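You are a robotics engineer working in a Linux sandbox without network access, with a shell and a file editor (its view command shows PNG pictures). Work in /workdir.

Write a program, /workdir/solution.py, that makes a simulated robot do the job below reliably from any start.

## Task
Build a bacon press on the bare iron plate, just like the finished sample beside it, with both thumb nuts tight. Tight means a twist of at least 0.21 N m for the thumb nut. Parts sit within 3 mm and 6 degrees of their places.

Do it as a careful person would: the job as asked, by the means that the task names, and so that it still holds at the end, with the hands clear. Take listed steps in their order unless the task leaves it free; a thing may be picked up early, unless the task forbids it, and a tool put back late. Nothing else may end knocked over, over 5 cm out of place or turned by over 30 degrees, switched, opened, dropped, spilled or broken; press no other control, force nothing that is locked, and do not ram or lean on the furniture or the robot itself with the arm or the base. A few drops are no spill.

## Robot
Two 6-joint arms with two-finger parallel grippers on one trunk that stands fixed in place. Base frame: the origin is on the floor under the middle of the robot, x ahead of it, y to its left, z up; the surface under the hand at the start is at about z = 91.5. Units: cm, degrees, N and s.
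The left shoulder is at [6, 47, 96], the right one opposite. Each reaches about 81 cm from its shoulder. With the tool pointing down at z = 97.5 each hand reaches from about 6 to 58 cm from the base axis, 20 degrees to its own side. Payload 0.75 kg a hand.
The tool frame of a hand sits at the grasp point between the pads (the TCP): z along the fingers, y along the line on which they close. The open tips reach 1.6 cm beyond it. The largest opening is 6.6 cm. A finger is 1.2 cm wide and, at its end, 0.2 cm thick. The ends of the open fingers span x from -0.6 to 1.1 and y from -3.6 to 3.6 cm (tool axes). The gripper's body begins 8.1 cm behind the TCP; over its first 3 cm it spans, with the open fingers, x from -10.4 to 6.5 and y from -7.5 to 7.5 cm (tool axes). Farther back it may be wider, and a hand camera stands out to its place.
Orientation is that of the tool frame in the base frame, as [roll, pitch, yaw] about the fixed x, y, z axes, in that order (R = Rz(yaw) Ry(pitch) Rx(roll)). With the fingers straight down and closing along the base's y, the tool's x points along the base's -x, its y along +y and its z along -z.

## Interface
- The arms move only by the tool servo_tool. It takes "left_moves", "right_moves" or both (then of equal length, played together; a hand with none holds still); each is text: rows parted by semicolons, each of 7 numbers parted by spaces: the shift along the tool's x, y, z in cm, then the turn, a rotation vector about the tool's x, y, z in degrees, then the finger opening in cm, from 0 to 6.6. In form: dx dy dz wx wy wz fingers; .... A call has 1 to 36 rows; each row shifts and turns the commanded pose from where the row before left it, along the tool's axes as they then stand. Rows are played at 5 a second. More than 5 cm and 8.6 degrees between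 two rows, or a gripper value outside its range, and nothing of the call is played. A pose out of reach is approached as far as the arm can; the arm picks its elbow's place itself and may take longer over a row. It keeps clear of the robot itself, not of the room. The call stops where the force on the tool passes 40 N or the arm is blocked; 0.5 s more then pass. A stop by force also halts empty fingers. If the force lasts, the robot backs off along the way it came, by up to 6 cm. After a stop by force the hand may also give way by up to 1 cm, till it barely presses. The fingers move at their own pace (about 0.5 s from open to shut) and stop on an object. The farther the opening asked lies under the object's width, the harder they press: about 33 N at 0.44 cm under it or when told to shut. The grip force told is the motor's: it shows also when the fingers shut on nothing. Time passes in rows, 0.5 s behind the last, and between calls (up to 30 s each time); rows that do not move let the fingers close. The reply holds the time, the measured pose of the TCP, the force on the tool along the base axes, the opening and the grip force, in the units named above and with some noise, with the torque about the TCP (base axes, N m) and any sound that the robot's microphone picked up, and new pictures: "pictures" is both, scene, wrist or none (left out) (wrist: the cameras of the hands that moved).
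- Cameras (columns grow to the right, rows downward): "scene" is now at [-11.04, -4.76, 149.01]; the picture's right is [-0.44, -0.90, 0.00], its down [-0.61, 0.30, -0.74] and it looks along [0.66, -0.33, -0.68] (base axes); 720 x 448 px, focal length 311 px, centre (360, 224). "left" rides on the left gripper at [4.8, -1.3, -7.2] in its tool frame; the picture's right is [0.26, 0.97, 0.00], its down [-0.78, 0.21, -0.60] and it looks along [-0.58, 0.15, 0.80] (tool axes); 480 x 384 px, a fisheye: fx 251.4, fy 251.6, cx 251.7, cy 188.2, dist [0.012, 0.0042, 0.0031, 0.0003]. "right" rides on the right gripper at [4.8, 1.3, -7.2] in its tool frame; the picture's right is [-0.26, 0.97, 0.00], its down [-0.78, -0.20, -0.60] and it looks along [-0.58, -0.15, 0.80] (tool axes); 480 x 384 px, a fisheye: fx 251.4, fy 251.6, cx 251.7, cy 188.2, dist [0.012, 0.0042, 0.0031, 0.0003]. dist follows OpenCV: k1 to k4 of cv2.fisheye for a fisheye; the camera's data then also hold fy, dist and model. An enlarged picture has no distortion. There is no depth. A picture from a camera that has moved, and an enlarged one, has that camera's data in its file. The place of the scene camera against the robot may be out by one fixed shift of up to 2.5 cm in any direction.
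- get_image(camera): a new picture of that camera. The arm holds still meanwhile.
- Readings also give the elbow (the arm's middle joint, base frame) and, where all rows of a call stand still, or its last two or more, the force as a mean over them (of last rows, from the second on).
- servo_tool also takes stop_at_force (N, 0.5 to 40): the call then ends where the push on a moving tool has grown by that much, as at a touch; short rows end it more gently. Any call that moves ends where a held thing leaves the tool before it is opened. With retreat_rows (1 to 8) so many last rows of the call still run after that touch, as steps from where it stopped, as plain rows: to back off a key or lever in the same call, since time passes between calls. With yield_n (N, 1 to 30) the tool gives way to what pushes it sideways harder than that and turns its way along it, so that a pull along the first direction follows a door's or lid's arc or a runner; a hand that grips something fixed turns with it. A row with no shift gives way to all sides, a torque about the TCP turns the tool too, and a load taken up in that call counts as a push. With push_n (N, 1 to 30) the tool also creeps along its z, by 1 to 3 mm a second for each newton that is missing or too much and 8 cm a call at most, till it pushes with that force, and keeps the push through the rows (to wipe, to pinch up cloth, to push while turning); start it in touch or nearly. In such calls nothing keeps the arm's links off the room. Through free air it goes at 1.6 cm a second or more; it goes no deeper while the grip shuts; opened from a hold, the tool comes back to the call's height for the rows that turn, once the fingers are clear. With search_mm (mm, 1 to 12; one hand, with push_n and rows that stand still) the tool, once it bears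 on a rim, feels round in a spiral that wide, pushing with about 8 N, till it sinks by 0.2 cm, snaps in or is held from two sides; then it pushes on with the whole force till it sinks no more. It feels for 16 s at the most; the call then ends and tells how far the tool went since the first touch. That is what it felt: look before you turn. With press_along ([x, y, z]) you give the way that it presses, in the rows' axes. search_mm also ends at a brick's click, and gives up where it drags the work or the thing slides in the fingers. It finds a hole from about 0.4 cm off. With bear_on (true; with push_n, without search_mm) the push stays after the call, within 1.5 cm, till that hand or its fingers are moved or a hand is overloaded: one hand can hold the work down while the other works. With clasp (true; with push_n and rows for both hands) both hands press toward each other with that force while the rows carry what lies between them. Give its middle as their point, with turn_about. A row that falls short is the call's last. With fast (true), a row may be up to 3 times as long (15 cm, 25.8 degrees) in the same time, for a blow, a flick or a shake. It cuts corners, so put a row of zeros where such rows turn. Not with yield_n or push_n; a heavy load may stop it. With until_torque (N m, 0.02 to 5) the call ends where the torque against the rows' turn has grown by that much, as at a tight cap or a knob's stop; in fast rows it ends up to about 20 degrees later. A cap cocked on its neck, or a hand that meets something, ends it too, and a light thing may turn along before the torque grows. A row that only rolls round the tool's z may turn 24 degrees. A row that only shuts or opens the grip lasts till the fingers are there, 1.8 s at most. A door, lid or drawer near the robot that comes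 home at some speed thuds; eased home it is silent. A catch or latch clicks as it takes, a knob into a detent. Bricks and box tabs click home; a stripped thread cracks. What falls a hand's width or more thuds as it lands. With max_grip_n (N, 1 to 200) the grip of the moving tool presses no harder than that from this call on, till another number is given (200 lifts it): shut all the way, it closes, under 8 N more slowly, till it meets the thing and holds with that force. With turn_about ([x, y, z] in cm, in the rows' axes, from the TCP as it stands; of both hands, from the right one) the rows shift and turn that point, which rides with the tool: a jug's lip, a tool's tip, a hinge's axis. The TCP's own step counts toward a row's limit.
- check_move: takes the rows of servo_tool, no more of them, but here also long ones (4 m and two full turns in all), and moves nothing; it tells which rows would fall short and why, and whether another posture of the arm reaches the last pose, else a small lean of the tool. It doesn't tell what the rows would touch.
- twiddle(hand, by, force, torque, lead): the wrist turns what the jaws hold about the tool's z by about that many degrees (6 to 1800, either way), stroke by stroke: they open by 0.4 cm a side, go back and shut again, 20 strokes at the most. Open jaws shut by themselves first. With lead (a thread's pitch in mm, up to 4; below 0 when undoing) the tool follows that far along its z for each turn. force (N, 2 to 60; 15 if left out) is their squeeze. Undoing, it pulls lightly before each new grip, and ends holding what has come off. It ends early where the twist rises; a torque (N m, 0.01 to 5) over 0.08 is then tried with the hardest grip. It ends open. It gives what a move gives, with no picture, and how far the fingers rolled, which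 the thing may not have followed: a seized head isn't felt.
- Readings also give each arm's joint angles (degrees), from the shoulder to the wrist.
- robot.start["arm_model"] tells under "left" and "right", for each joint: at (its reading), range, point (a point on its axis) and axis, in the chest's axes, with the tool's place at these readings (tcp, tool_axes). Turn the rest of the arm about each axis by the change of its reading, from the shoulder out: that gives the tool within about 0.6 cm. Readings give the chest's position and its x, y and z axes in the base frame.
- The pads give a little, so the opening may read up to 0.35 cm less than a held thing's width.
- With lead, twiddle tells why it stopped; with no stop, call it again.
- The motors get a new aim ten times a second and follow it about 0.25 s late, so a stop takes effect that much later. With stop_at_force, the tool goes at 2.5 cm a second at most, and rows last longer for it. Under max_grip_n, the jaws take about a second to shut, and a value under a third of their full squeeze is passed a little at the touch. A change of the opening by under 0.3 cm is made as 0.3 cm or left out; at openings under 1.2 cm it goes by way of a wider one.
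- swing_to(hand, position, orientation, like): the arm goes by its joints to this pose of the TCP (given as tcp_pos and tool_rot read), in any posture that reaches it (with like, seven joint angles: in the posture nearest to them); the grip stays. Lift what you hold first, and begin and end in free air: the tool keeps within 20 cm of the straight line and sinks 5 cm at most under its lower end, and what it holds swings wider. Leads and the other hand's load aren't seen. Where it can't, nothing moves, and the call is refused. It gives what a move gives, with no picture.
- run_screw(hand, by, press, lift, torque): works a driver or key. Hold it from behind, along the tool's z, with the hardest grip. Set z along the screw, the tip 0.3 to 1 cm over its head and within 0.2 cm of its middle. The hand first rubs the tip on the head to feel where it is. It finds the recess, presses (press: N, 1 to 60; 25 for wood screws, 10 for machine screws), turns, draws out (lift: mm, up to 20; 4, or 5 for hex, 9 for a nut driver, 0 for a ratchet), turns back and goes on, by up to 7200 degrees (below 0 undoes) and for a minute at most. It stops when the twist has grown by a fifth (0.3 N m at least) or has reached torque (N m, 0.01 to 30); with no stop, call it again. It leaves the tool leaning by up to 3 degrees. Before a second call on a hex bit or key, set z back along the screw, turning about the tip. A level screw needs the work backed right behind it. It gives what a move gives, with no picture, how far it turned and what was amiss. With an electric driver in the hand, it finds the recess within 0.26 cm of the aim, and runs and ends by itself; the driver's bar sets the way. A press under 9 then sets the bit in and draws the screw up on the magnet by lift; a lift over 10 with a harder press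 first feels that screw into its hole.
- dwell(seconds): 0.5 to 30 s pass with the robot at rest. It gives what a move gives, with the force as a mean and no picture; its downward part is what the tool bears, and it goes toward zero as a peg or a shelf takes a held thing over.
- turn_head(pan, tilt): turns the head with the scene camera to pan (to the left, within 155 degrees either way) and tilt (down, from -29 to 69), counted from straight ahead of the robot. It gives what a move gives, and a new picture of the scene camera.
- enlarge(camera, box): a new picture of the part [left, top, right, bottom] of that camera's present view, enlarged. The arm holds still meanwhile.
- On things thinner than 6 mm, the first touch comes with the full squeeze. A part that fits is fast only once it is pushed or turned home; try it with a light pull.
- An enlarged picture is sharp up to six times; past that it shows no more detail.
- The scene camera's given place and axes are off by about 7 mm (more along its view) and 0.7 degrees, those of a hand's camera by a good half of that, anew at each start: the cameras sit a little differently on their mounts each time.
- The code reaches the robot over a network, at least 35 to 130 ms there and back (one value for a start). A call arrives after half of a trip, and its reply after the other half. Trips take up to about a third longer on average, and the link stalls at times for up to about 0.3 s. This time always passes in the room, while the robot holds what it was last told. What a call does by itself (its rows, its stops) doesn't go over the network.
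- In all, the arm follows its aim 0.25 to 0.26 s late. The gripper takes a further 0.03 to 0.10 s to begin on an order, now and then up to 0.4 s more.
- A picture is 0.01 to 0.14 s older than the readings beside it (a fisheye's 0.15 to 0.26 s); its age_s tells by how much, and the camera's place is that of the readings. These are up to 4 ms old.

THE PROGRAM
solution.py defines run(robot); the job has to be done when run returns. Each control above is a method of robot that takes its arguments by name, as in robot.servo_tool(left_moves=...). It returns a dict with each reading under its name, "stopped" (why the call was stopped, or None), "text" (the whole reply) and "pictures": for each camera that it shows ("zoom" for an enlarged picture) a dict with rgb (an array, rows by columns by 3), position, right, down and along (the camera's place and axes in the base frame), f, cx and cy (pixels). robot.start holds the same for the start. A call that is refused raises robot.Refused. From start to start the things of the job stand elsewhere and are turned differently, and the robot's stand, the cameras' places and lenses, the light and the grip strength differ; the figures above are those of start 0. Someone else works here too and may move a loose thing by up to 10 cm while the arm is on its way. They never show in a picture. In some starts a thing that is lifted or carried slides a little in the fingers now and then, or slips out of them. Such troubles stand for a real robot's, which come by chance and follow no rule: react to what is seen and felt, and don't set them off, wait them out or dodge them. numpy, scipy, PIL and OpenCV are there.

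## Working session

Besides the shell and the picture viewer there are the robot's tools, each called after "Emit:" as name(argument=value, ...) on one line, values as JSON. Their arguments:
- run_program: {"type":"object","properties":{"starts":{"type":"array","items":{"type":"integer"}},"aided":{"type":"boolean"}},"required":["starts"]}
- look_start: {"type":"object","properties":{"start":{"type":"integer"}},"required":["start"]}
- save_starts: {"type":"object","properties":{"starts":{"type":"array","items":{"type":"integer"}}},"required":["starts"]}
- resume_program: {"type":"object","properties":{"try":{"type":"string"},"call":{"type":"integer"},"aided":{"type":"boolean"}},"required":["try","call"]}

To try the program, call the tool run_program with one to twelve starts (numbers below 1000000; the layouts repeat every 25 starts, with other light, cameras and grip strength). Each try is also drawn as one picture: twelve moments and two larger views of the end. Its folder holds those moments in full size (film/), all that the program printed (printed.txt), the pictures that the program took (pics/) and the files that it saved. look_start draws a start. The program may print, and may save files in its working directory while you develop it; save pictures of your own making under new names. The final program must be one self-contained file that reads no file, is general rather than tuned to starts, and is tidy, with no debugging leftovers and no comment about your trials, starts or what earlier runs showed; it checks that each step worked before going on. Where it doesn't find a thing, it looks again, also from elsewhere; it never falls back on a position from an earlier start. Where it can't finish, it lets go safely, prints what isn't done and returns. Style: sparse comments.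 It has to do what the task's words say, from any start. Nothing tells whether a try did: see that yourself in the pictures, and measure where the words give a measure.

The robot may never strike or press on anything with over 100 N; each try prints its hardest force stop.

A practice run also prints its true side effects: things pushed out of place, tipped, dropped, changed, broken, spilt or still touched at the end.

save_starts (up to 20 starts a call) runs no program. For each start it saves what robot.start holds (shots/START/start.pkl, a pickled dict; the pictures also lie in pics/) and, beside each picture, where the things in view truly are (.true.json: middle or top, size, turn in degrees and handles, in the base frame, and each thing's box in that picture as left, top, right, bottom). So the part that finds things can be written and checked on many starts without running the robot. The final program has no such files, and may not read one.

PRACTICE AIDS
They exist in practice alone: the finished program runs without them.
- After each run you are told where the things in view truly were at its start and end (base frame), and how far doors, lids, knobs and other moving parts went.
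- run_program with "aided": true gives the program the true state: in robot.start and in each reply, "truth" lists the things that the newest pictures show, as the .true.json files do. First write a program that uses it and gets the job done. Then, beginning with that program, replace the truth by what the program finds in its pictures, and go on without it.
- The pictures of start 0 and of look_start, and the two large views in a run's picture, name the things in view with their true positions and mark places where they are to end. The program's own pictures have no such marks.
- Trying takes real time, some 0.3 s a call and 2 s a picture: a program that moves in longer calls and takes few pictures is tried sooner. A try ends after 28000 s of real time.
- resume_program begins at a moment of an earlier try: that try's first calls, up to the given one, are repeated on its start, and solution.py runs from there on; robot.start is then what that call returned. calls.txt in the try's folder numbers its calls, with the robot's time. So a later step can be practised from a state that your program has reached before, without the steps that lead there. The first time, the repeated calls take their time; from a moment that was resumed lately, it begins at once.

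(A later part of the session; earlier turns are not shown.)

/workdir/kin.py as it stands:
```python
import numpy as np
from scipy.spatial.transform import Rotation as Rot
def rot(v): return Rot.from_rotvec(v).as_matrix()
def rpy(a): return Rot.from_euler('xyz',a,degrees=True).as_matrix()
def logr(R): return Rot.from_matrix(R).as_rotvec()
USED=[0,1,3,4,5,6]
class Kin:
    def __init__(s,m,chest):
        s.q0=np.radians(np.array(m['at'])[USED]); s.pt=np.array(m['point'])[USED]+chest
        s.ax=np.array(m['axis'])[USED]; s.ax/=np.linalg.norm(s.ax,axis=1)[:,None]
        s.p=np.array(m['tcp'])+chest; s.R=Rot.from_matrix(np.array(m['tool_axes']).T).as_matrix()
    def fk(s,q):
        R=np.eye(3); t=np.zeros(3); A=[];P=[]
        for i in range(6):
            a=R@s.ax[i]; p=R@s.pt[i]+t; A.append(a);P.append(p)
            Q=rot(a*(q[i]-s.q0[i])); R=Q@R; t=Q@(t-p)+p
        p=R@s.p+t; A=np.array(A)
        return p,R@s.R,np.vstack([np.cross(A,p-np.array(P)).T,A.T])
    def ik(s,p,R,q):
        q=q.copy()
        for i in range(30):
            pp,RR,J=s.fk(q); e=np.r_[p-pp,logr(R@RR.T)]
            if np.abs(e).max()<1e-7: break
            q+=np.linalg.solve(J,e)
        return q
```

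```bash
cd /workdir && cat dev.py t2.py lib0.py tab.py mt.py; cat solution.py
```

```text
import pickle,glob,sys,time
def build():
    return ''.join(open(f).read() for f in sorted(glob.glob('/workdir/src/*.py')))
exec(compile(build(),'built','exec'))
np.set_printoptions(precision=3,suppress=True,linewidth=220)
def draw(view,sightings,scale=1):
    im=cv2.resize(view.rgb,None,fx=scale,fy=scale,interpolation=cv2.INTER_CUBIC)
    for s in sightings:
        if hasattr(s,'points'):
            for u,w in zip(*s.points): cv2.circle(im,tuple(np.round((u+.5)*scale*8-4).astype(int)),7,(0,255,0) if w>0.25 else (255,0,0),-1,cv2.LINE_AA,3)
    return im
def sheet(ims,cols,name='/workdir/pics/m.png'):
    h=max(i.shape[0] for i in ims); w=max(i.shape[1] for i in ims)
    ims=[cv2.copyMakeBorder(i,0,h-i.shape[0],0,w-i.shape[1],0) for i in ims]
    while len(ims)%cols: ims.append(np.zeros((h,w,3),np.uint8))
    cv2.imwrite(name,np.vstack([np.hstack(ims[i:i+cols]) for i in range(0,len(ims),cols)])[...,::-1])
from dev import *
for s in (map(int,sys.argv[1:]) if sys.argv[1:] else range(12)):
    L=pickle.load(open(f'runs/012_start{s}/log.pkl','rb')); Z=[r for n,k,r in L if n=='enlarge']
    t0=time.time(); C=camera_pose(Z[0]['pictures']['zoom'])
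    X=apply(inv(C),lattice((26,-64,TABLE),(66,36,TABLE+2),100)); d=X[:,:2]/X[:,2:]
    o=Overview(stitched([r['pictures']['zoom'] for r in Z],900,d.min(0),d.max(0)),lambda:C)
    truth={(t['name'].split()[-1],tuple(t['centre'][:2])) for r in Z for t in r['truth']}
    out=[]
    for k in ('plate','sample','weight','shield','grip'):
        m,T=o.find_long(k,SHAPES[k]); o.claim(SHAPES[k],T); out.append((k,T,m))
    t1=time.time(); fit=o.fit; fits=[]
    def f(kind,*a): r=fit(kind,*a); fits.append((round(r[0],2),kind,r[1][:2,3].round(0))); return r
    o.fit=f
    out+=[(k,T,0) for k,T in o.find_round(['spacer','ferrule','nut']*2)]
    print(s,len(out),'%.1f %.1f'%(t1-t0,time.time()-t1),len(fits)//3,[ '%.2f'%m for k,T,m in out[:5]],[(float(m),k[0]) for m,k,_ in sorted(fits,key=lambda x:-x[0])[:11]])
    E=np.array([min((T[:2,3]-xy for kk,xy in truth if kk==k),key=np.linalg.norm,default=(np.nan,np.nan)) for k,T,m in out if k!='sample'])
    print('   err',np.median(E,0),np.abs(E-np.median(E,0)).max())
    im=np.clip(o.rgb,0,255).astype(np.uint8); im[~o.unclaimed]=im[~o.unclaimed]*[.6,1,.6]; cv2.imwrite(f'pics/o{s}.png',im[...,::-1])
import numpy as np, pickle, time
from kin import *
np.set_printoptions(precision=2,suppress=True,linewidth=200)
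def down(yaw,tilt=0):
    # yaw: azimuth of -x of the tool; tilt: fingers lean toward that azimuth
    return rot([0,0,np.radians(yaw)])@rot([0,-np.radians(tilt),0])@np.diag([-1.,1,-1])
class Log:
    def __init__(s,robot): s.r=robot; s.start=robot.start; s.log=[('start',{},robot.start)]; s.Refused=robot.Refused
    def __getattr__(s,n):
        def f(**k):
            t=time.time(); r=getattr(s.r,n)(**k); r['_t']=time.time()-t; s.log.append((n,k,r)); return r
        return f
    def save(s): pickle.dump(s.log,open('log.pkl','wb'))
class Arm:
    def __init__(s,robot,side):
        s.robot=robot; s.side=side
        st=pickle.load(open('/workdir/shots/0/start.pkl','rb')) if 'arm_model' not in robot.start else robot.start
        s.K=Kin(st['arm_model'][side],np.array(st['chest position'])); s.read(robot.start)
        s.cp,s.cR=s.p.copy(),s.R.copy(); s.grip=robot.start[side+'_gripper_width']
    def read(s,r):
        s.last=r; s.p=np.array(r[s.side+'_tcp_pos']); s.R=rpy(r[s.side+'_tool_rot'])
        s.q=s.K.ik(s.p,s.R,np.radians(np.array(r[s.side+'_joint angles'])[USED])); s.F=np.array(r[s.side+'_force'])
    def go(s,p=None,R=None,grip=None,step=3.,hold=1,**k):
        p=s.cp if p is None else np.array(p,float); R=s.cR if R is None else R
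        if grip is not None: s.grip=grip
        w=logr(s.cR.T@R); n=int(max(1,np.ceil(np.linalg.norm(p-s.cp)/step),np.ceil(np.degrees(np.linalg.norm(w))/8)))
        rows=[]; d=(p-s.cp)/n
        for i in range(n):
            rows.append(np.r_[s.cR.T@d,np.degrees(w/n),s.grip]); s.cR=s.cR@rot(w/n); s.cp=s.cp+d
        rows+=[np.r_[np.zeros(6),s.grip]]*hold
        r=s.robot.servo_tool(**{s.side+'_moves':';'.join(' '.join('%.4f'%v for v in x) for x in rows)},**k)
        s.read(r)
        print(s.side[0],r['clock'],'cmd',s.cp,'err',s.p-s.cp,np.degrees(logr(s.R@s.cR.T)),'F',s.F,'w',r[s.side+'_gripper_width'],r[s.side+'_grasp_force'],r['stopped'] or '')
        return r
def proj(p, P):
    d=np.array(P)-p['position']
    return np.array([p['cx']+p['f']*d@p['right']/(d@p['along']), p['cy']+p['f']*d@p['down']/(d@p['along'])])
def zoom(robot,P,h,cam=None):
    cam=cam or robot.start['pictures']['scene']
    u,v=proj(cam,P)
    return robot.enlarge(camera='scene',box=[int(u-h*1.6),int(v-h),int(u+h*1.6),int(v+h)])
import json,pickle
for s in range(25):
    t=json.load(open(f'shots/{s}/pics/000_scene.true.json'))['things']
    st=pickle.load(open(f'shots/{s}/start.pkl','rb'))
    print(s, st['right_tcp_pos'], st['left_tcp_pos'], st['head pan, tilt'], st['pictures']['scene']['f'], st['pictures']['right']['f'], len(t))
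    print('   ', ' | '.join(f"{x['name'].split()[-1]} {x['centre'][0]},{x['centre'][1]} {x['yaw']:.0f}"+(f" T{x['tilt']}" if x['tilt'] else '') for x in t))
import collections
c=collections.Counter()
for s in range(25):
    for x in json.load(open(f'shots/{s}/pics/000_scene.true.json'))['things']:
        c[(x['name'],tuple(x['size']),tuple(x['foot_top_z']))]+=1
for k,v in sorted(c.items()): print(k,v)
import sys,cv2,numpy as np,glob
# usage: mt.py out cols scale files...
out,cols,sc=sys.argv[1],int(sys.argv[2]),float(sys.argv[3]); ims=[]
for f in sys.argv[4:]:
    im=cv2.imread(f); im=cv2.resize(im,None,fx=sc,fy=sc,interpolation=cv2.INTER_AREA if sc<1 else cv2.INTER_CUBIC)
    cv2.putText(im,f.split('/')[-1][:-4],(3,13),0,0.45,(0,0,255),1); ims.append(im)
h=max(i.shape[0] for i in ims); w=max(i.shape[1] for i in ims)
ims=[cv2.copyMakeBorder(i,0,h-i.shape[0],0,w-i.shape[1],0) for i in ims]
while len(ims)%cols: ims.append(np.zeros((h,w,3),np.uint8))
cv2.imwrite(out,np.vstack([np.hstack(ims[i:i+cols]) for i in range(0,len(ims),cols)]))
import sys; sys.path.insert(0,'/workdir')
from lib2 import *
from lib0 import proj
def run(robot):
    robot=Log(robot)
    try:
        for side,y in (('right',-47),('left',47)):
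            if abs(robot.start[side+'_tcp_pos'][1]-y)>3: robot.swing_to(hand=side,position=[30,y,119],orientation=[180,0,180])
        r=robot.turn_head(pan=-10,tilt=45); cam=r['pictures']['scene']
        for y in (-46,-12,18):
            u,v=proj(cam,[46,y,92]); hw=cam['f']*0.36; hh=hw*448/720
            robot.enlarge(camera='scene',box=[int(u-hw),int(v-hh),int(u+hw),int(v+hh)])
    finally: robot.save()
```

View /workdir/start0/pics/000_scene.png

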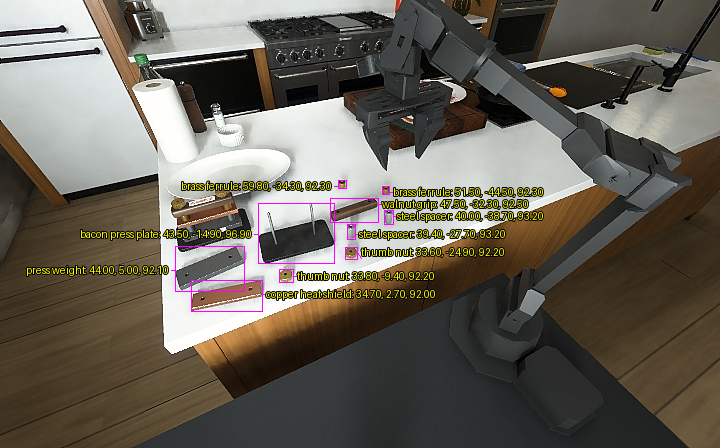

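```bash
cd /workdir && python3 tab.py | cut -c1-330; cat lib2.py; cat shots/0/pics/000_scene.true.json | head -c 1500; ls runs/011_start0 runs/011_start0/*; tail -30 runs/011_start0/printed.txt | cut -c1-220
```

```text
0 [27.19, -31.82, 119.79] [30.1, 46.98, 119.43] [-26.2, 42.6] 311.0 251.4 10
    plate 43.5,-14.9 -96 | weight 44.0,5.0 -83 | shield 34.7,2.7 -102 | grip 47.5,-32.3 -88 | spacer 40.0,-38.7 83 | ferrule 51.5,-44.5 -129 | spacer 39.4,-27.7 -180 | ferrule 59.8,-34.3 13 | nut 33.8,-9.4 -110 | nut 33.6,-24.9 -91
1 [27.97, -21.75, 117.5] [30.06, 46.99, 117.03] [-26.5, 46.1] 270.7 251.4 10
    plate 45.6,-12.1 -94 | weight 44.0,8.4 -96 | shield 34.2,10.4 -78 | grip 44.7,-29.9 -112 | spacer 45.9,-41.1 27 | ferrule 38.7,-45.6 34 | spacer 33.3,-22.2 -97 | ferrule 59.3,-20.7 -179 | nut 34.1,-1.1 125 | nut 34.5,-11.1 -50
2 [26.71, -11.32, 117.4] [27.08, 10.58, 117.38] [4.8, 41.4] 302.4 251.4 11
    plate 54.6,-0.7 -172 | weight 50.8,20.3 -81 | shield 42.8,18.0 91 | grip 59.1,-19.4 -96 | spacer 41.4,3.2 -69 | ferrule 51.7,-18.1 85 | spacer 46.4,-17.6 158 | ferrule 55.9,-34.3 111 | nut 38.8,-1.1 -1 | nut 40.8,-10.5 26 | press 61.5,17.5 -90
3 [26.69, -11.48, 117.44] [30.05, 46.96, 117.41] [1.1, 41.3] 364.9 251.4 10
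    plate 50.0,-4.9 -180 | weight 44.4,9.6 -105 | shield 33.5,15.4 -84 | grip 48.2,-21.6 -67 | spacer 37.0,-14.2 173 | ferrule 46.1,-34.6 71 | spacer 61.1,-20.2 -150 | ferrule 33.1,-18.7 -130 | nut 37.0,3.7 -92 | nut 36.5,-1.7 -119
4 [28.66, -20.84, 117.43] [30.05, 46.98, 117.1] [-17.5, 53.1] 366.0 251.4 10
    plate 45.4,-8.0 -89 | weight 42.0,13.3 -94 | shield 34.2,11.0 -83 | grip 48.1,-29.7 -86 | spacer 58.7,-13.2 5 | ferrule 34.5,-13.7 39 | spacer 39.5,-38.9 27 | ferrule 41.9,-33.0 -61 | nut 31.4,-4.7 120 | nut 36.1,-22.0 -81
5 [25.76, -13.34, 117.44] [30.08, 47.03, 117.25] [-11.4, 55.3] 315.1 251.4 10
    plate 44.2,-2.7 -84 | weight 44.6,19.3 78 | shield 35.4,18.7 -106 | grip 43.0,-21.7 -97 | spacer 49.3,-32.8 38 | ferrule 60.9,-3.0 -157 | spacer 33.2,-14.1 -34 | ferrule 43.1,-33.0 27 | nut 35.3,3.2 174 | nut 30.0,-1.1 -101
6 [30.22, -18.56, 117.46] [30.04, 46.99, 117.09] [-15.4, 45.1] 370.0 251.4 10
    plate 45.1,-8.3 -89 | weight 46.0,10.8 90 | shield 37.5,13.7 -114 | grip 48.9,-28.4 -76 | spacer 37.2,-31.1 -109 | ferrule 36.0,-25.7 144 | spacer 58.9,-11.5 175 | ferrule 55.8,-24.2 -39 | nut 34.1,-5.9 -125 | nut 35.9,-20.8 137
7 [26.08, -12.78, 117.47] [26.07, 12.73, 117.45] [2.2, 42.3] 314.4 251.4 11
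    plate 52.5,2.3 -154 | weight 43.5,19.5 -76 | shield 32.9,27.1 79 | grip 46.4,-17.0 -125 | spacer 45.4,-26.8 40 | ferrule 35.1,2.7 -128 | spacer 31.9,-11.2 15 | ferrule 35.9,-30.2 147 | nut 29.7,17.0 -5 | nut 38.7,-4.2 32 | press 56.5,22.5 -90
8 [29.72, -19.25, 117.48] [30.05, 46.99, 117.02] [3.4, 43.0] 372.5 251.4 10
    plate 48.6,-10.6 88 | weight 47.8,8.5 -80 | shield 40.0,10.5 -88 | grip 58.0,-28.0 -92 | spacer 48.2,-36.9 -77 | ferrule 45.8,-30.7 -125 | spacer 59.2,-13.4 85 | ferrule 38.6,-17.5 -98 | nut 38.6,-9.8 -34 | nut 47.0,-23.3 95
9 [29.85, -19.06, 117.51] [30.09, 47.0, 117.16] [-19.2, 35.7] 339.0 251.4 10
    plate 49.6,-7.1 -91 | weight 51.8,15.7 -89 | shield 41.0,14.4 -96 | grip 50.8,-25.7 -108 | spacer 59.5,-12.8 -165 | ferrule 41.9,-40.3 -54 | spacer 49.7,-35.9 -157 | ferrule 41.7,-30.0 -112 | nut 38.5,1.6 111 | nut 38.9,-21.9 -35
10 [29.59, -19.46, 117.46] [30.08, 47.02, 117.0] [-13.1, 55.2] 318.6 251.4 11
    plate 43.2,-11.1 -89 | weight 44.2,8.4 -116 | shield 34.1,9.6 -101 | grip 53.1,-21.4 -108 | spacer 34.4,-42.4 144 | ferrule 37.4,-26.5 -107 | spacer 58.2,-10.0 -113 | ferrule 44.8,-44.8 119 | nut 35.0,-3.5 -101 | nut 35.2,-8.5 -178 | press 56.5,7.5 -90
11 [28.41, -21.21, 117.5] [30.02, 46.98, 117.12] [-18.5, 40.4] 270.0 251.4 10
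    plate 41.6,-10.9 -91 | weight 43.7,10.1 -88 | shield 35.4,11.0 -99 | grip 51.3,-32.8 -102 | spacer 59.2,-12.5 151 | ferrule 57.6,-34.7 -104 | spacer 56.5,-43.5 -123 | ferrule 39.2,-42.7 -169 | nut 32.3,-10.6 -55 | nut 39.5,-24.5 -68
12 [30.64, -17.81, 117.41] [27.38, 9.63, 117.38] [9.8, 54.0] 284.7 251.4 11
    plate 47.7,2.8 -79 | weight 45.8,23.2 -87 | shield 34.3,23.0 -88 | grip 40.4,-18.4 -121 | spacer 36.6,-28.0 -55 | ferrule 33.9,0.5 -79 | spacer 44.1,-29.7 117 | ferrule 48.7,-20.0 58 | nut 39.8,15.9 88 | nut 34.7,-6.0 -134 | press 56.5,22.5 -90
13 [27.23, -31.74, 117.58] [30.05, 46.99, 117.08] [-19.8, 41.7] 323.7 251.4 10
    plate 52.2,-14.0 -2 | weight 46.3,5.0 -102 | shield 35.8,2.2 -107 | grip 47.2,-33.2 -76 | spacer 33.3,-41.8 -22 | ferrule 45.4,-22.5 -130 | spacer 54.3,-27.1 156 | ferrule 34.5,-32.0 -8 | nut 39.5,-14.3 -62 | nut 40.3,-24.3 172
14 [26.64, -11.56, 117.42] [30.09, 47.0, 117.1] [0.4, 48.0] 294.4 251.4 11
    plate 45.1,-7.0 -90 | weight 42.6,12.9 -84 | shield 33.5,16.0 -86 | grip 49.3,-24.4 -74 | spacer 38.9,-18.9 -168 | ferrule 33.7,-27.8 61 | spacer 32.7,4.5 -82 | ferrule 59.9,-19.0 -173 | nut 36.5,-6.4 -102 | nut 33.4,-15.4 -95 | press 56.5,12.5 -90
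15 [30.28, -33.25, 117.54] [30.06, 47.03, 117.24] [-4.6, 52.1] 280.7 251.4 10
    plate 46.4,-12.1 -90 | weight 44.9,7.7 -92 | shield 35.5,9.2 105 | grip 59.3,-23.0 -74 | spacer 42.4,-37.7 -109 | ferrule 55.4,-7.5 61 | spacer 48.9,-41.4 -26 | ferrule 34.4,-25.0 -135 | nut 35.0,-2.3 -139 | nut 36.7,-10.7 -43
16 [30.07, -47.01, 115.86] [25.92, 12.95, 117.47] [-7.3, 47.6] 331.3 251.4 11
    plate 57.3,4.3 -176 | weight 48.3,26.1 130 | shield 37.9,27.9 86 | grip 41.5,-17.7 -118 | spacer 40.9,7.9 176 | ferrule 53.9,-5.1 7 | spacer 62.3,-17.8 -4 | ferrule 40.8,15.4 76 | nut 46.6,15.1 114 | nut 36.1,-2.3 -125 | press 61.5,22.5 -90
17 [30.06, -46.97, 115.8] [30.18, 18.53, 117.45] [12.4, 47.5] 291.5 251.4 11
    plate 45.0,4.0 -90 | weight 44.3,25.3 -93 | shield 36.4,22.8 -92 | grip 53.1,-13.5 -60 | spacer 52.9,7.4 -145 | ferrule 39.3,-22.2 -25 | spacer 38.9,-8.0 -44 | ferrule 44.5,-17.6 -117 | nut 29.6,15.5 119 | nut 34.2,5.0 32 | press 56.5,22.5 -90
18 [28.5, -21.1, 117.47] [30.06, 47.04, 117.35] [-20.6, 42.7] 275.8 251.4 10
    plate 52.1,-8.5 -89 | weight 50.9,17.2 77 | shield 41.0,15.2 -101 | grip 62.2,-23.3 -77 | spacer 46.7,-23.2 83 | ferrule 44.8,-37.6 -161 | spacer 39.0,-36.0 155 | ferrule 38.2,-18.5 -90 | nut 38.4,-12.6 161 | nut 38.6,-22.9 77
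19 [30.68, -17.77, 117.48] [30.09, 47.0, 117.36] [-7.0, 43.3] 320.4 251.4 10
    plate 57.0,-5.3 6 | weight 49.9,18.8 -101 | shield 39.3,16.3 63 | grip 56.7,-22.6 -97 | spacer 38.8,-20.3 154 | ferrule 44.5,-21.3 -106 | spacer 39.5,-11.7 -164 | ferrule 38.2,-29.4 -130 | nut 41.0,5.2 63 | nut 39.6,-2.1 165
20 [30.96, -28.23, 120.05] [30.11, 47.03, 119.75] [-20.5, 45.4] 350.6 251.4 10
    plate 51.1,-11.8 95 | weight 44.1,9.7 112 | shield 34.2,5.1 -100 | grip 61.1,-23.1 -98 | spacer 36.4,-33.8 59 | ferrule 49.1,-40.6 -131 | spacer 44.4,-44.2 -129 | ferrule 32.4,-11.0 -87 | nut 35.9,-15.7 -82 | nut 38.4,-5.1 -8
21 [30.86, -28.31, 117.53] [30.07, 47.01, 117.18] [-7.6, 54.5] 302.9 251.4 10
    plate 46.9,-16.9 -81 | weight 46.0,5.5 -98 | shield 35.8,4.8 -98 | grip 50.3,-35.6 -118 | spacer 36.4,-19.3 161 | ferrule 39.5,-35.4 -44 | spacer 58.4,-22.7 -47 | ferrule 37.9,-30.7 -95 | nut 35.0,-12.3 -169 | nut 35.6,-25.4 -145
22 [28.38, -21.23, 117.48] [30.05, 47.05, 117.12] [-12.2, 54.6] 305.3 251.4 10
    plate 44.4,-6.2 -82 | weight 56.3,-15.9 77 | shield 38.6,12.6 151 | grip 48.6,-26.0 -87 | spacer 55.7,-27.0 -47 | ferrule 40.7,-22.0 86 | spacer 43.2,-29.5 -144 | ferrule 44.7,-41.9 -19 | nut 34.7,1.0 -63 | nut 34.5,-21.9 -160
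23 [30.52, -18.05, 117.49] [26.64, 11.64, 117.42] [-13.2, 50.5] 337.2 251.4 11
    plate 52.0,-7.1 -2 | weight 44.6,15.4 -65 | shield 35.5,19.7 -86 | grip 43.0,-24.6 -94 | spacer 53.8,-17.6 43 | ferrule 32.8,-22.4 -67 | spacer 39.4,-14.8 98 | ferrule 38.0,-34.8 28 | nut 41.1,4.7 51 | nut 38.1,-4.2 71 | press 56.5,17.5 -90
24 [28.33, -21.2, 117.52] [30.06, 47.04, 117.03] [-4.2, 45.5] 333.5 251.4 10
    plate 46.5,-7.2 -91 | weight 42.8,12.4 92 | shield 34.7,11.4 -100 | grip 58.1,-25.0 -100 | spacer 60.9,-11.4 135 | ferrule 45.2,-38.8 -178 | spacer 37.8,-29.6 -26 | ferrule 52.5,-19.8 -81 | nut 35.7,-5.0 76 | nut 40.1,-21.5 -171
('bacon press plate', (17.0, 9.5, 10.9), (91.5, 102.4)) 25
('brass ferrule', (2.2, 2.0, 1.6), (91.5, 93.1)) 50
('copper heat shield', (13.5, 3.6, 1.0), (91.5, 92.5)) 25
('finished sample press', (17.0, 9.5, 11.2), (91.5, 102.7)) 8
('press weight', (13.5, 5.2, 1.2), (91.5, 92.7)) 25
('steel spacer', (1.9, 1.9, 3.4), (91.5, 94.9)) 50
('thumb nut', (2.8, 2.8, 1.5), (91.5, 93.0)) 50
('walnut grip', (13.5, 2.8, 2.0), (91.5, 93.5)) 25
from dev import *
from lib1 import Arm as Arm1, Log, R0, zoom, things, S0, down
np.set_printoptions(precision=2,suppress=True,linewidth=220)
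def see(A,kind,W,h,sig=(.4,.4,.1,.005,.005,.02),shape=None,at=None):
    r=A.look(W[:3,3]+[0,0,1] if at is None else at,h); R,c=A.cam(); C=pose(c,R); v=View(r['pictures']['zoom'],A.side)
    s=Sighting(v,shape or SHAPES[kind],inv(C)@W,np.diag(np.array(sig)**2)); W2=C@s.T
    print('see',kind,W2[:3,3],between(W,W2)[3:]/DEG,'score %.2f'%s.score); 
    cv2.imwrite('see%03d.png'%len(A.robot.log),draw(v,[s])[...,::-1]); tr(r,kind); return W2
def tr(r,*names):
    for n in names: print('   truth',[(t['name'],t['centre'],t['yaw'],t['tilt']) for t in things(r,n)])
def pick(A,kind,xy,yaw,tip,h=50,opening=4.5,lean=0,oy=0):
    R=facing(yaw,lean); W=flat(xy,oy); off=lambda W,z:W[:3,3]+[0,0,z]-R@[0.25,0,1.6]
    A.go(np.r_[A.p[:2],max(A.p[2],106)]); A.go(np.r_[off(W,0)[:2],106],R,grip=opening); A.go(off(W,SHAPES[kind].height+1.5),R)
    W=see(A,kind,W,h); W=flat(W[:3,3],yaw_of(W))
    if not SHAPES[kind].round: R=facing(yaw+wrap(yaw_of(W)-yaw,np.pi),lean)
    A.go(off(W,tip+.3),R,step=1.5); A.fine(off(W,tip),R,tol=0.12,n=2); G=inv(pose(A.p,A.R))@W; A.hand(0); 
    G[1,3]=0
    A.go(A.p+[0,0,3]); W=see(A,kind,pose(A.p,A.R)@G,h,sig=(.15,.15,.15,.02,.02,.02))
    G2=inv(pose(A.p,A.R))@W; print('in hand',G[:3,3],G2[:3,3],between(G,G2)[3:]/DEG)
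    return G2
{"time_s": 0.0, "things": [{"name": "bacon press plate", "centre": [43.5, -14.9, 96.9], "size": [17.0, 9.5, 10.9], "yaw": -96.0, "tilt": 0, "foot_top_z": [91.5, 102.4], "box": [258, 203, 334, 263]}, {"name": "press weight", "centre": [44.0, 5.0, 92.1], "size": [13.5, 5.2, 1.2], "yaw": -83.0, "tilt": 0, "foot_top_z": [91.5, 92.7], "box": [175, 246, 244, 291]}, {"name": "copper heat shield", "centre": [34.7, 2.7, 92.0], "size": [13.5, 3.6, 1.0], "yaw": -102.0, "tilt": 0, "foot_top_z": [91.5, 92.5], "box": [191, 280, 262, 311]}, {"name": "walnut grip", "centre": [47.5, -32.3, 92.5], "size": [13.5, 2.8, 2.0], "yaw": -88.0, "tilt": 0, "foot_top_z": [91.5, 93.5], "box": [330, 198, 378, 222]}, {"name": "steel spacer", "centre": [40.0, -38.7, 93.2], "size": [1.9, 1.9, 3.4], "yaw": 83.0, "tilt": 0, "foot_top_z": [91.5, 94.9], "box": [384, 210, 393, 224]}, {"name": "brass ferrule", "centre": [51.5, -44.5, 92.3], "size": [2.2, 2.0, 1.6], "yaw": -129.0, "tilt": 0, "foot_top_z": [91.5, 93.1], "box": [382, 186, 389, 194]}, {"name": "steel spacer", "centre": [39.4, -27.7, 93.2], "size": [1.9, 1.9, 3.4], "yaw": -180.0, "tilt": 0, "foot_top_z": [91.5, 94.9], "box": [347, 224, 355, 239]}, {"name": "brass ferrule", "centre": [59.8, -34.3, 92.3], "size": [2.2, 2.0, 1.6], "yaw": 13.0, "tilt": 0, "foot_top_z": [91.5, 93.1], "box": [338, 180, 346, 188]}, {"name": "thumb nut", "centre": [33.8, -9.4, 92.2], "size": [2.8, 2.8, 1.5], "yaw": -110.0, "tilt": 0, "foot_top_z": [91.5, 93.0], "box": [279, 26runs/011_start0/calls.txt
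runs/011_start0/film.png
runs/011_start0/log.pkl
runs/011_start0/printed.txt
runs/011_start0/solution.py

runs/011_start0:
calls.txt
film
film.png
log.pkl
pics
printed.txt
solution.py

runs/011_start0/film:
00_0s.png
01_5s.png
02_12s.png
03_18s.png
04_23s.png
05_28s.png
06_28s.png
07_34s.png
08_39s.png
09_45s.png
10_50s.png
11_50s.png

runs/011_start0/pics:
000_left.json
000_left.png
000_right.json
000_right.png
000_scene.json
000_scene.png
dn 27.7 [ 41.48 -21.9  107.05] e [ 0.3  -0.54  0.68 -0.12 -0.4   0.07] tau [-0.41 -1.53 -3.04 -0.14 -1.39  0.01] None
dn 28.4 [ 41.43 -21.91 106.59] e [ 0.25 -0.63  0.51 -0.04 -0.44  0.03] tau [ 0.24 -0.9  -2.69  0.16 -1.46  0.01] None
dn 29.2 [ 41.48 -21.89 106.35] e [ 0.33 -0.6   0.6  -0.12 -0.36  0.1 ] tau [-0.24 -1.42 -3.13 -0.06 -1.49  0.01] None
dn 30.0 [ 41.47 -21.83 105.95] e [ 0.27 -0.72  0.58 -0.13 -0.31  0.05] tau [-0.05 -1.18 -3.04  0.04 -1.58  0.01] None
dn 30.8 [ 41.42 -21.78 105.73] e [ 0.2  -0.71  0.71 -0.13 -0.46 -0.03] tau [-0.37 -1.18 -3.2  -0.11 -1.73 -0.01] None
dn 31.6 [ 41.4  -21.77 105.3 ] e [ 0.15 -0.83  0.63 -0.04 -0.47  0.03] tau [-0.46 -1.28 -3.42 -0.16 -1.77 -0.02] None
dn 32.4 [ 41.39 -21.75 104.86] e [ 0.14 -0.82  0.35 -0.05 -0.19 -0.07] tau [-0.17 -1.38 -3.6   0.01 -1.88  0.06] None
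dn 33.1 [ 41.37 -21.69 104.65] e [ 0.08 -0.87  0.6  -0.05 -0.39 -0.04] tau [-0.34 -1.08 -3.54 -0.1  -2.    0.  ] None
dn 33.9 [ 41.37 -21.7  104.24] e [ 0.1  -0.91  0.45 -0.05 -0.3  -0.01] tau [-0.63 -1.47 -3.56 -0.23 -1.79 -0.03] None
dn 34.7 [ 41.39 -21.68 104.07] e [ 0.16 -0.92  0.71 -0.15 -0.44 -0.06] tau [-0.41 -1.22 -3.2  -0.13 -1.65  0.  ] None
y  35.5 [ 41.33 -21.65 103.96] e [ 0.16 -0.82  0.35 -0.05 -0.19  0.06] tau [-0.55 -0.75 -2.76 -0.25 -1.55 -0.03] None
y  36.3 [ 41.27 -21.58 103.97] e [ 0.18 -0.79  0.31 -0.05 -0.19  0.07] tau [-0.23 -0.45 -2.05 -0.09 -1.31 -0.02] None
y  37.0 [ 41.18 -21.49 103.96] e [ 0.15 -0.8   0.3  -0.05 -0.27  0.14] tau [-0.34 -0.81 -2.8  -0.1  -1.54  0.  ] None
y  37.8 [ 41.14 -21.42 103.95] e [ 0.17 -0.8   0.28 -0.06 -0.24  0.16] tau [-0.03 -0.72 -3.14  0.04 -1.85 -0.02] None
y  38.6 [ 41.1  -21.36 103.94] e [ 0.21 -0.79  0.23 -0.06 -0.21  0.2 ] tau [-0.63 -1.09 -3.28 -0.2  -1.75 -0.04] None
y  39.4 [ 41.01 -21.21 103.92] e [ 0.11 -0.8   0.2  -0.06 -0.16  0.11] tau [-0.41  0.55  0.21 -0.23 -0.15 -0.01] None
y  40.2 [ 40.93 -21.16 103.94] e [ 0.13 -0.7   0.09 -0.06 -0.15  0.13] tau [-0.21 -0.09 -1.17 -0.08 -0.71 -0.01] None
y  41.0 [ 40.89 -21.08 103.94] e [ 0.15 -0.72  0.1  -0.06 -0.15  0.14] tau [-0.51  0.08 -0.74 -0.21 -0.45 -0.01] None
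y  41.8 [ 40.83 -21.   103.94] e [ 0.15 -0.69  0.06 -0.07 -0.13  0.14] tau [-0.18 -0.57 -1.19 -0.06 -0.46 -0.03] None
y  42.5 [ 40.83 -20.99 103.94] e [ 0.26 -0.61 -0.07 -0.06  0.01  0.27] tau [-0.03  0.84  1.36 -0.08  0.54 -0.05] None
y  43.3 [ 40.73 -20.86 103.95] e [ 0.18 -0.58 -0.1  -0.06  0.02  0.08] tau [-0.44  1.16  1.42 -0.19  0.57 -0.01] None
y  44.1 [ 40.67 -20.76 103.94] e [ 0.17 -0.57 -0.15 -0.06  0.05  0.07] tau [-0.55 -0.02 -0.79 -0.2  -0.47  0.01] None
sf 44.9 [ 40.64 -20.79 104.06] e [ 0.15 -0.55 -0.52 -0.07  0.31  0.07] tau [-0.16  2.07  3.26 -0.17  1.18 -0.04] None
sf 45.7 [ 40.59 -20.75 104.35] e [ 0.07 -0.49 -0.63 -0.07  0.36 -0.02] tau [-0.11  2.04  3.37 -0.19  1.29 -0.03] None
sf 46.4 [ 40.58 -20.76 104.78] e [ 0.06 -0.47 -0.4  -0.07  0.12 -0.04] tau [ 0.4   1.87  3.73  0.12  1.74 -0.02] None
sf 47.2 [ 40.6  -20.75 105.05] e [ 0.04 -0.43 -0.52 -0.06  0.29 -0.04] tau [-0.29  2.6   4.12 -0.26  1.62 -0.02] None
sf 48.0 [ 40.61 -20.74 105.47] e [ 0.02 -0.39 -0.37 -0.05  0.2  -0.07] tau [-0.12  1.71  3.68 -0.15  1.81 -0.01] None
sf 48.8 [ 40.57 -20.76 105.68] e [-0.   -0.42 -0.47 -0.07  0.14  0.  ] tau [ 0.05  1.96  3.73 -0.11  1.69 -0.  ] None
sf 49.6 [ 40.57 -20.73 106.07] e [-0.06 -0.31 -0.47 -0.05  0.23 -0.05] tau [ 0.12  2.02  3.95 -0.09  1.86 -0.03] None
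sf 50.4 [ 40.53 -20.78 106.31] e [-0.05 -0.16 -0.82 -0.05  0.42 -0.04] tau [ 0.21  2.02  3.86 -0.02  1.75 -0.02] None
```

```bash
cd /workdir && cat lib1.py; python3 - <<'E'
from dev import *
L=pickle.load(open('runs/009_start0/log.pkl','rb'))
for n,k,r in L:
    if n in('enlarge','get_image'):
        for c,p in r['pictures'].items(): print(n,k,c,{a:(b if a!='rgb' else b.shape) for a,b in p.items()})
        print([a for a in r]); print(r['text'][:600]); break
for n,k,r in L:
    if n=='servo_tool': print(r['text'][:900]); print({a:b for a,b in r.items() if a not in('text','pictures','truth')}); print(r.get('truth')); break
print(L[0][2].keys())
for n,k,r in L:
    if n in('enlarge',):
        p=r['pictures']['zoom']; print(k,p['rgb'].shape,p['f'],p['cx'],p['cy'],p['along'],p.get('age_s'),'%.1f'%r['_t'])
E
cat runs/009_start0/calls.txt | head -20
```

```text
import numpy as np, pickle, time
from kin import *
from lib0 import Log, down, proj, zoom
np.set_printoptions(precision=2,suppress=True,linewidth=200)
D=np.pi/180
def project(p,X,R=None,c=None):
    R=np.c_[p['right'],p['down'],p['along']] if R is None else R; c=p['position'] if c is None else c
    d=(np.atleast_2d(X)-c)@R
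    if 'dist' not in p: return np.c_[p['cx']+p['f']*d[:,0]/d[:,2],p['cy']+p['f']*d[:,1]/d[:,2]]
    r=np.hypot(d[:,0],d[:,1]); th=np.arctan2(r,d[:,2]); k=p['dist']
    td=th*(1+k[0]*th**2+k[1]*th**4+k[2]*th**6+k[3]*th**8)
    return np.c_[p['cx']+p['f']*td*d[:,0]/r,p['cy']+p['fy']*td*d[:,1]/r]
S0=pickle.load(open('/workdir/shots/0/start.pkl','rb'))
class Arm:
    def __init__(s,robot,side,dq=np.zeros(6),mount=np.zeros(6)):
        s.robot=robot; s.side=side; s.dq=np.array(dq); s.mount=np.array(mount)
        s.K=Kin(S0['arm_model'][side],np.array(S0['chest position']))
        pic=S0['pictures'][side]; R=rpy(S0[side+'_tool_rot']); s.pic=pic
        s.cR0=R.T@np.c_[pic['right'],pic['down'],pic['along']]; s.cp0=np.array([4.82,1.29*(1 if side=='right' else -1),-7.29])
        s.read(robot.start); s.grip=robot.start[side+'_gripper_width']
        s.cq=s.q.copy(); s.mid=np.array([0,-.65,0,0,0,0])*D; s.half=np.array([.13,1.0,.5,.15,.25,.2])*D
    def read(s,r):
        s.last=r; p=np.array(r[s.side+'_tcp_pos']); R=rpy(r[s.side+'_tool_rot'])
        s.q=s.K.ik(p,R,np.radians(np.array(r[s.side+'_joint angles'])[USED])); s.F=np.array(r[s.side+'_force'])
        s.p,s.R,_=s.K.fk(s.q+s.dq); s.w=r[s.side+'_gripper_width']
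    def sync(s): s.cq=s.q.copy()
    def play(s,Q,grips=None,**k):
        p,R,_=s.K.fk(s.cq); rows=[]
        for i,q in enumerate(Q):
            p2,R2,_=s.K.fk(q); d=R.T@(p2-p); w=logr(R.T@R2)/D
            rows.append(np.r_[d,w,s.grip if grips is None else grips[i]]); p,R=p2,R2
        s.cq=Q[-1].copy()
        r=s.robot.servo_tool(**{s.side+'_moves':';'.join(' '.join('%.4f'%v for v in x) for x in rows)},**k)
        s.read(r); return r
    def go(s,p=None,R=None,grip=None,step=3.,hold=1,learn=True,**k):
        p=s.p if p is None else np.array(p,float); R=s.R if R is None else R
        if grip is not None: s.grip=grip
        w=logr(s.R.T@R); n=int(max(1,np.ceil(np.linalg.norm(p-s.p)/step),np.ceil(np.linalg.norm(w)/D/6.5)))
        q=s.q.copy(); q0=q.copy(); Q=[]; stuck=q.copy(); sg=np.clip((s.cq-s.q-s.mid)/s.half,-1,1); run=np.zeros(6)
        for i in range(1,n+1):
            q=s.K.ik(s.p+(p-s.p)*i/n,s.R@rot(w*i/n),q+s.dq)-s.dq
            d=q-stuck; mv=np.abs(d)>np.array([.03,.04,.05,.1,.1,.15])*D
            run=np.where(mv,np.where(np.sign(d)==np.sign(run),run,0)+d,run)
            sg=np.where(mv,np.sign(d),np.where(run==0,sg*0.6,sg)); stuck=np.where(mv,q,stuck)
            Q.append(q+s.mid+sg*s.half)
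        r=s.play(Q+[Q[-1]]*hold,**k)
        if r['stopped']: s.sync()
        elif learn:
            e=q-s.q; s.mid=s.mid+np.where(np.abs(run)>0.3*D,0.6*e,np.where(run!=0,0.4*e,0))
        print(s.side[0],r['clock'],'to',p,'err',s.p-p,logr(s.R@R.T)/D,'qe',(s.q-q)/D,'sg',sg,'F',s.F,'w',s.w,r[s.side+'_grasp_force'],r['stopped'] or '','%.1f'%r['_t'])
        return r
    def fine(s,p,R,tol=0.06,n=4,**k):
        for i in range(n):
            r=s.go(p,R,**k)
            if np.linalg.norm((s.p-p)*[1,1,0.6])<tol: break
        return r
    def hand(s,grip,n=1,**k):
        s.grip=grip; r=s.play([s.cq]*n,**k)
        print(s.side[0],r['clock'],'grip',grip,'at',s.p,'F',s.F,'w',s.w,r[s.side+'_grasp_force'],r['stopped'] or ''); return r
    def cam(s):
        return s.R@rot(s.mount[:3])@s.cR0, s.p+s.R@(s.cp0+s.mount[3:])
    def look(s,P,h):
        u,v=project(s.pic,P,*s.cam())[0]
        u=np.clip(u,h,480-h); v=np.clip(v,h,384-h)
        r=s.robot.enlarge(camera=s.side,box=[int(u-h),int(v-h),int(u+h),int(v+h)]); r['_q']=s.q.copy(); r['_side']=s.side; return r
def things(r,name): return [t for t in r['truth'] if name in t['name']]
R0=dict(dq=np.array([0.93,0.06,-0.1,-2.4,-0.53,-3.74])*D,mount=np.r_[np.array([-0.6,-0.14,-0.03])*D,-0.18,-0.09,0.65])
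enlarge {'camera': 'scene', 'box': [240, 171, 464, 311]} zoom {'position': array([-11.04,  -4.76, 149.01]), 'right': array([-0.442, -0.897,  0.   ]), 'down': array([-0.607,  0.299, -0.737]), 'along': array([ 0.661, -0.326, -0.676]), 'f': 995.2, 'cx': 385.6, 'cy': 169.6, 'age_s': 0.023, 'rgb': (448, 720, 3)}
['stopped', 'text', '3.20 times; it has an f, cx and cy of its own', 'truth', 'pictures', '_t']
3.20 times; it has an f, cx and cy of its own
clock: 2.0
left_tcp_pos: [30.09, 46.99, 119.43]
left_tool_rot: [179.8, -0.4, 180.0]
left_force: [0.3, 0.4, 1.0]
left_ft_torque: [-0.06, -0.07, -0.08]
left_gripper_width: 6.6
left_grasp_force: 0.1
left_joint angles: [0.2, -16.5, 0.0, 81.0, -0.3, 116.0, 0.1]
left_elbow: [3.19, 47.01, 126.5]
right_tcp_pos: [35.7, -26.09, 107.88]
right_tool_rot: [177.6, -1.4, -149.3]
right_force: [-4.1, -2.4, 0.8]
right_ft_torque: [-0.27, 0.21, -0.03]
right_gripper_width: 6.6
right_grasp_force: 0.1
right_joint angles: [33.8, 1.7, 0.0, 84.4, 2.5, 95.2, 3.3]
right_elbow: [11.71, -43.2, 125.81]
right joints allow a turn about the tool's z of: [170.0, -170.0]
chest position: [-0.01, -0.01, 95.99]
chest axes: [[1.0, 0.0, 0.0], [0.0, 1.0, 0.0], [0.0, 0.0, 1.0]]
head pan, tilt: [-26.2, 42.6]
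{'stopped': None, 'clock': 2.0, 'left_tcp_pos': [30.09, 46.99, 119.43], 'left_tool_rot': [179.8, -0.4, 180.0], 'left_force': [0.3, 0.4, 1.0], 'left_ft_torque': [-0.06, -0.07, -0.08], 'left_gripper_width': 6.6, 'left_grasp_force': 0.1, 'left_joint angles': [0.2, -16.5, 0.0, 81.0, -0.3, 116.0, 0.1], 'left_elbow': [3.19, 47.01, 126.5], 'right_tcp_pos': [35.7, -26.09, 107.88], 'right_tool_rot': [177.6, -1.4, -149.3], 'right_force': [-4.1, -2.4, 0.8], 'right_ft_torque': [-0.27, 0.21, -0.03], 'right_gripper_width': 6.6, 'right_grasp_force': 0.1, 'right_joint angles': [33.8, 1.7, 0.0, 84.4, 2.5, 95.2, 3.3], 'right_elbow': [11.71, -43.2, 125.81], "right joints allow a turn about the tool's z of": [170.0, -170.0], 'chest position': [-0.01, -0.01, 95.99], 'chest axes': [[1.0, 0.0, 0.0], [0.0, 1.0, 0.0], [0.0, 0.0, 1.0]], 'head pan, tilt': [-26.2, 42.6], '_t': 2.280493974685669}
[{'name': 'bacon press plate', 'centre': [43.5, -14.9, 96.9], 'size': [17.0, 9.5, 10.9], 'yaw': -96.0, 'tilt': 0, 'foot_top_z': [91.5, 102.4]}, {'name': 'press weight', 'centre': [44.0, 5.0, 92.1], 'size': [13.5, 5.2, 1.2], 'yaw': -83.0, 'tilt': 0, 'foot_top_z': [91.5, 92.7]}, {'name': 'copper heat shield', 'centre': [34.7, 2.7, 92.0], 'size': [13.5, 3.6, 1.0], 'yaw': -102.0, 'tilt': 0, 'foot_top_z': [91.5, 92.5]}, {'name': 'walnut grip', 'centre': [47.5, -32.3, 92.5], 'size': [13.5, 2.8, 2.0], 'yaw': -88.0, 'tilt': 0, 'foot_top_z': [91.5, 93.5]}, {'name': 'steel spacer', 'centre': [40.0, -38.7, 93.2], 'size': [1.9, 1.9, 3.4], 'yaw': 83.0, 'tilt': 0, 'foot_top_z': [91.5, 94.9]}, {'name': 'brass ferrule', 'centre': [51.5, -44.5, 92.3], 'size': [2.2, 2.0, 1.6], 'yaw': -129.0, 'tilt': 0, 'foot_top_z': [91.5, 93.1]}, {'name': 'steel spacer', 'centre': [39.4, -27.7, 93.2], 'size': [1.9, 1.9, 3.4], 'yaw': -180.0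, 'tilt': 0, 'foot_top_z': [91.5, 94.9]}, {'name': 'brass ferrule', 'centre': [59.8, -34.3, 92.3], 'size': [2.2, 2.0, 1.6], 'yaw': 13.0, 'tilt': 0, 'foot_top_z': [91.5, 93.1]}, {'name': 'thumb nut', 'centre': [33.8, -9.4, 92.2], 'size': [2.8, 2.8, 1.5], 'yaw': -110.0, 'tilt': 0, 'foot_top_z': [91.5, 93.0]}, {'name': 'thumb nut', 'centre': [33.6, -24.9, 92.2], 'size': [2.8, 2.8, 1.5], 'yaw': -91.0, 'tilt': 0, 'foot_top_z': [91.5, 93.0]}, {'name': 'finished sample press', 'centre': [56.5, 2.5, 97.1], 'size': [17.0, 9.5, 11.2], 'yaw': -90.0, 'tilt': 0, 'foot_top_z': [91.5, 102.7]}]
dict_keys(['stopped', 'text', 'clock', 'left_tcp_pos', 'left_tool_rot', 'left_force', 'left_ft_torque', 'left_gripper_width', 'left_grasp_force', 'left_joint angles', 'left_elbow', 'right_tcp_pos', 'right_tool_rot', 'right_force', 'right_ft_torque', 'right_gripper_width', 'right_grasp_force', 'right_joint angles', 'right_elbow', 'chest position', 'chest axes', 'head pan, tilt', 'truth', 'pictures', 'arm_model'])
{'camera': 'scene', 'box': [240, 171, 464, 311]} (448, 720, 3) 995.2 385.6 169.6 [ 0.661 -0.326 -0.676] 0.023 1.3
{'camera': 'right', 'box': [199, 69, 299, 169]} (480, 480, 3) 1085.5 253.1 562.9 [ 0.555  0.182 -0.812] 0.222 2.2
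{'camera': 'right', 'box': [198, 93, 298, 193]} (480, 480, 3) 1135.4 257.7 457.4 [ 0.551  0.181 -0.815] 0.225 2.2
{'camera': 'right', 'box': [149, 0, 409, 260]} (480, 480, 3) 330.9 177.5 364.6 [ 0.548  0.188 -0.815] 0.217 1.7
{'camera': 'right', 'box': [193, 88, 303, 198]} (480, 480, 3) 1024.1 256.5 438.5 [ 0.548  0.188 -0.815] 0.233 1.9
{'camera': 'scene', 'box': [257, 171, 369, 241]} (448, 720, 3) 1990.4 660.8 339.2 [ 0.661 -0.326 -0.676] 0.017 1.1
{'camera': 'scene', 'box': [257, 171, 369, 241]} (448, 720, 3) 1990.4 660.8 339.2 [ 0.661 -0.326 -0.676] 0.043 1.3
{'camera': 'scene', 'box': [257, 171, 369, 241]} (448, 720, 3) 1990.4 660.8 339.2 [ 0.661 -0.326 -0.676] 0.032 1.3
{'camera': 'scene', 'box': [259, 191, 371, 261]} (448, 720, 3) 1990.4 648.0 211.2 [ 0.661 -0.326 -0.676] 0.022 1.2
{'camera': 'scene', 'box': [240, 190, 464, 330]} (448, 720, 3) 995.2 385.6 108.8 [ 0.661 -0.326 -0.676] 0.038 1.3
{'camera': 'right', 'box': [199, 79, 299, 179]} (480, 480, 3) 1109.9 253.1 520.6 [ 0.551  0.169 -0.817] 0.204 1.9
{'camera': 'right', 'box': [198, 116, 298, 216]} (480, 480, 3) 1159.1 257.8 348.1 [ 0.551  0.175 -0.816] 0.212 1.8
{'camera': 'right', 'box': [152, 0, 412, 260]} (480, 480, 3) 329.4 170.8 365.1 [ 0.545  0.186 -0.818] 0.223 1.5
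{'camera': 'right', 'box': [194, 96, 304, 206]} (480, 480, 3) 1033.0 251.9 404.1 [ 0.545  0.186 -0.817] 0.219 1.8
{'camera': 'scene', 'box': [257, 171, 369, 241]} (448, 720, 3) 1990.4 660.8 339.2 [ 0.661 -0.326 -0.676] 0.027 1.1
{'camera': 'scene', 'box': [257, 171, 369, 241]} (448, 720, 3) 1990.4 660.8 339.2 [ 0.661 -0.326 -0.676] 0.033 1.3
{'camera': 'scene', 'box': [257, 171, 369, 241]} (448, 720, 3) 1990.4 660.8 339.2 [ 0.661 -0.326 -0.676] 0.019 1.5
{'camera': 'scene', 'box': [257, 171, 369, 241]} (448, 720, 3) 1990.4 660.8 339.2 [ 0.661 -0.326 -0.676] 0.017 1.9
{'camera': 'right', 'box': [188, 166, 298, 276]} (480, 480, 3) 1035.3 278.9 94.4 [-0.566 -0.215 -0.796] 0.225 1.7
{'camera': 'scene', 'box': [257, 171, 369, 241]} (448, 720, 3) 1990.4 660.8 339.2 [ 0.661 -0.326 -0.676] 0.041 2.0
{'camera': 'scene', 'box': [219, 165, 411, 285]} (448, 720, 3) 1161.0 528.0 220.3 [ 0.66  -0.326 -0.676] 0.02 1.2
1 2.0 s servo_tool
2 2.1 s enlarge
3 3.1 s servo_tool
4 4.2 s servo_tool
5 5.6 s servo_tool
6 5.7 s enlarge
7 7.1 s servo_tool
8 8.1 s servo_tool
9 9.6 s servo_tool
10 10.7 s servo_tool
11 10.7 s enlarge
12 12.5 s servo_tool
13 13.9 s servo_tool
14 14.0 s enlarge
15 14.2 s enlarge
16 14.3 s enlarge
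17 15.3 s servo_tool
18 16.3 s servo_tool
19 17.3 s servo_tool
20 18.3 s servo_tool
```

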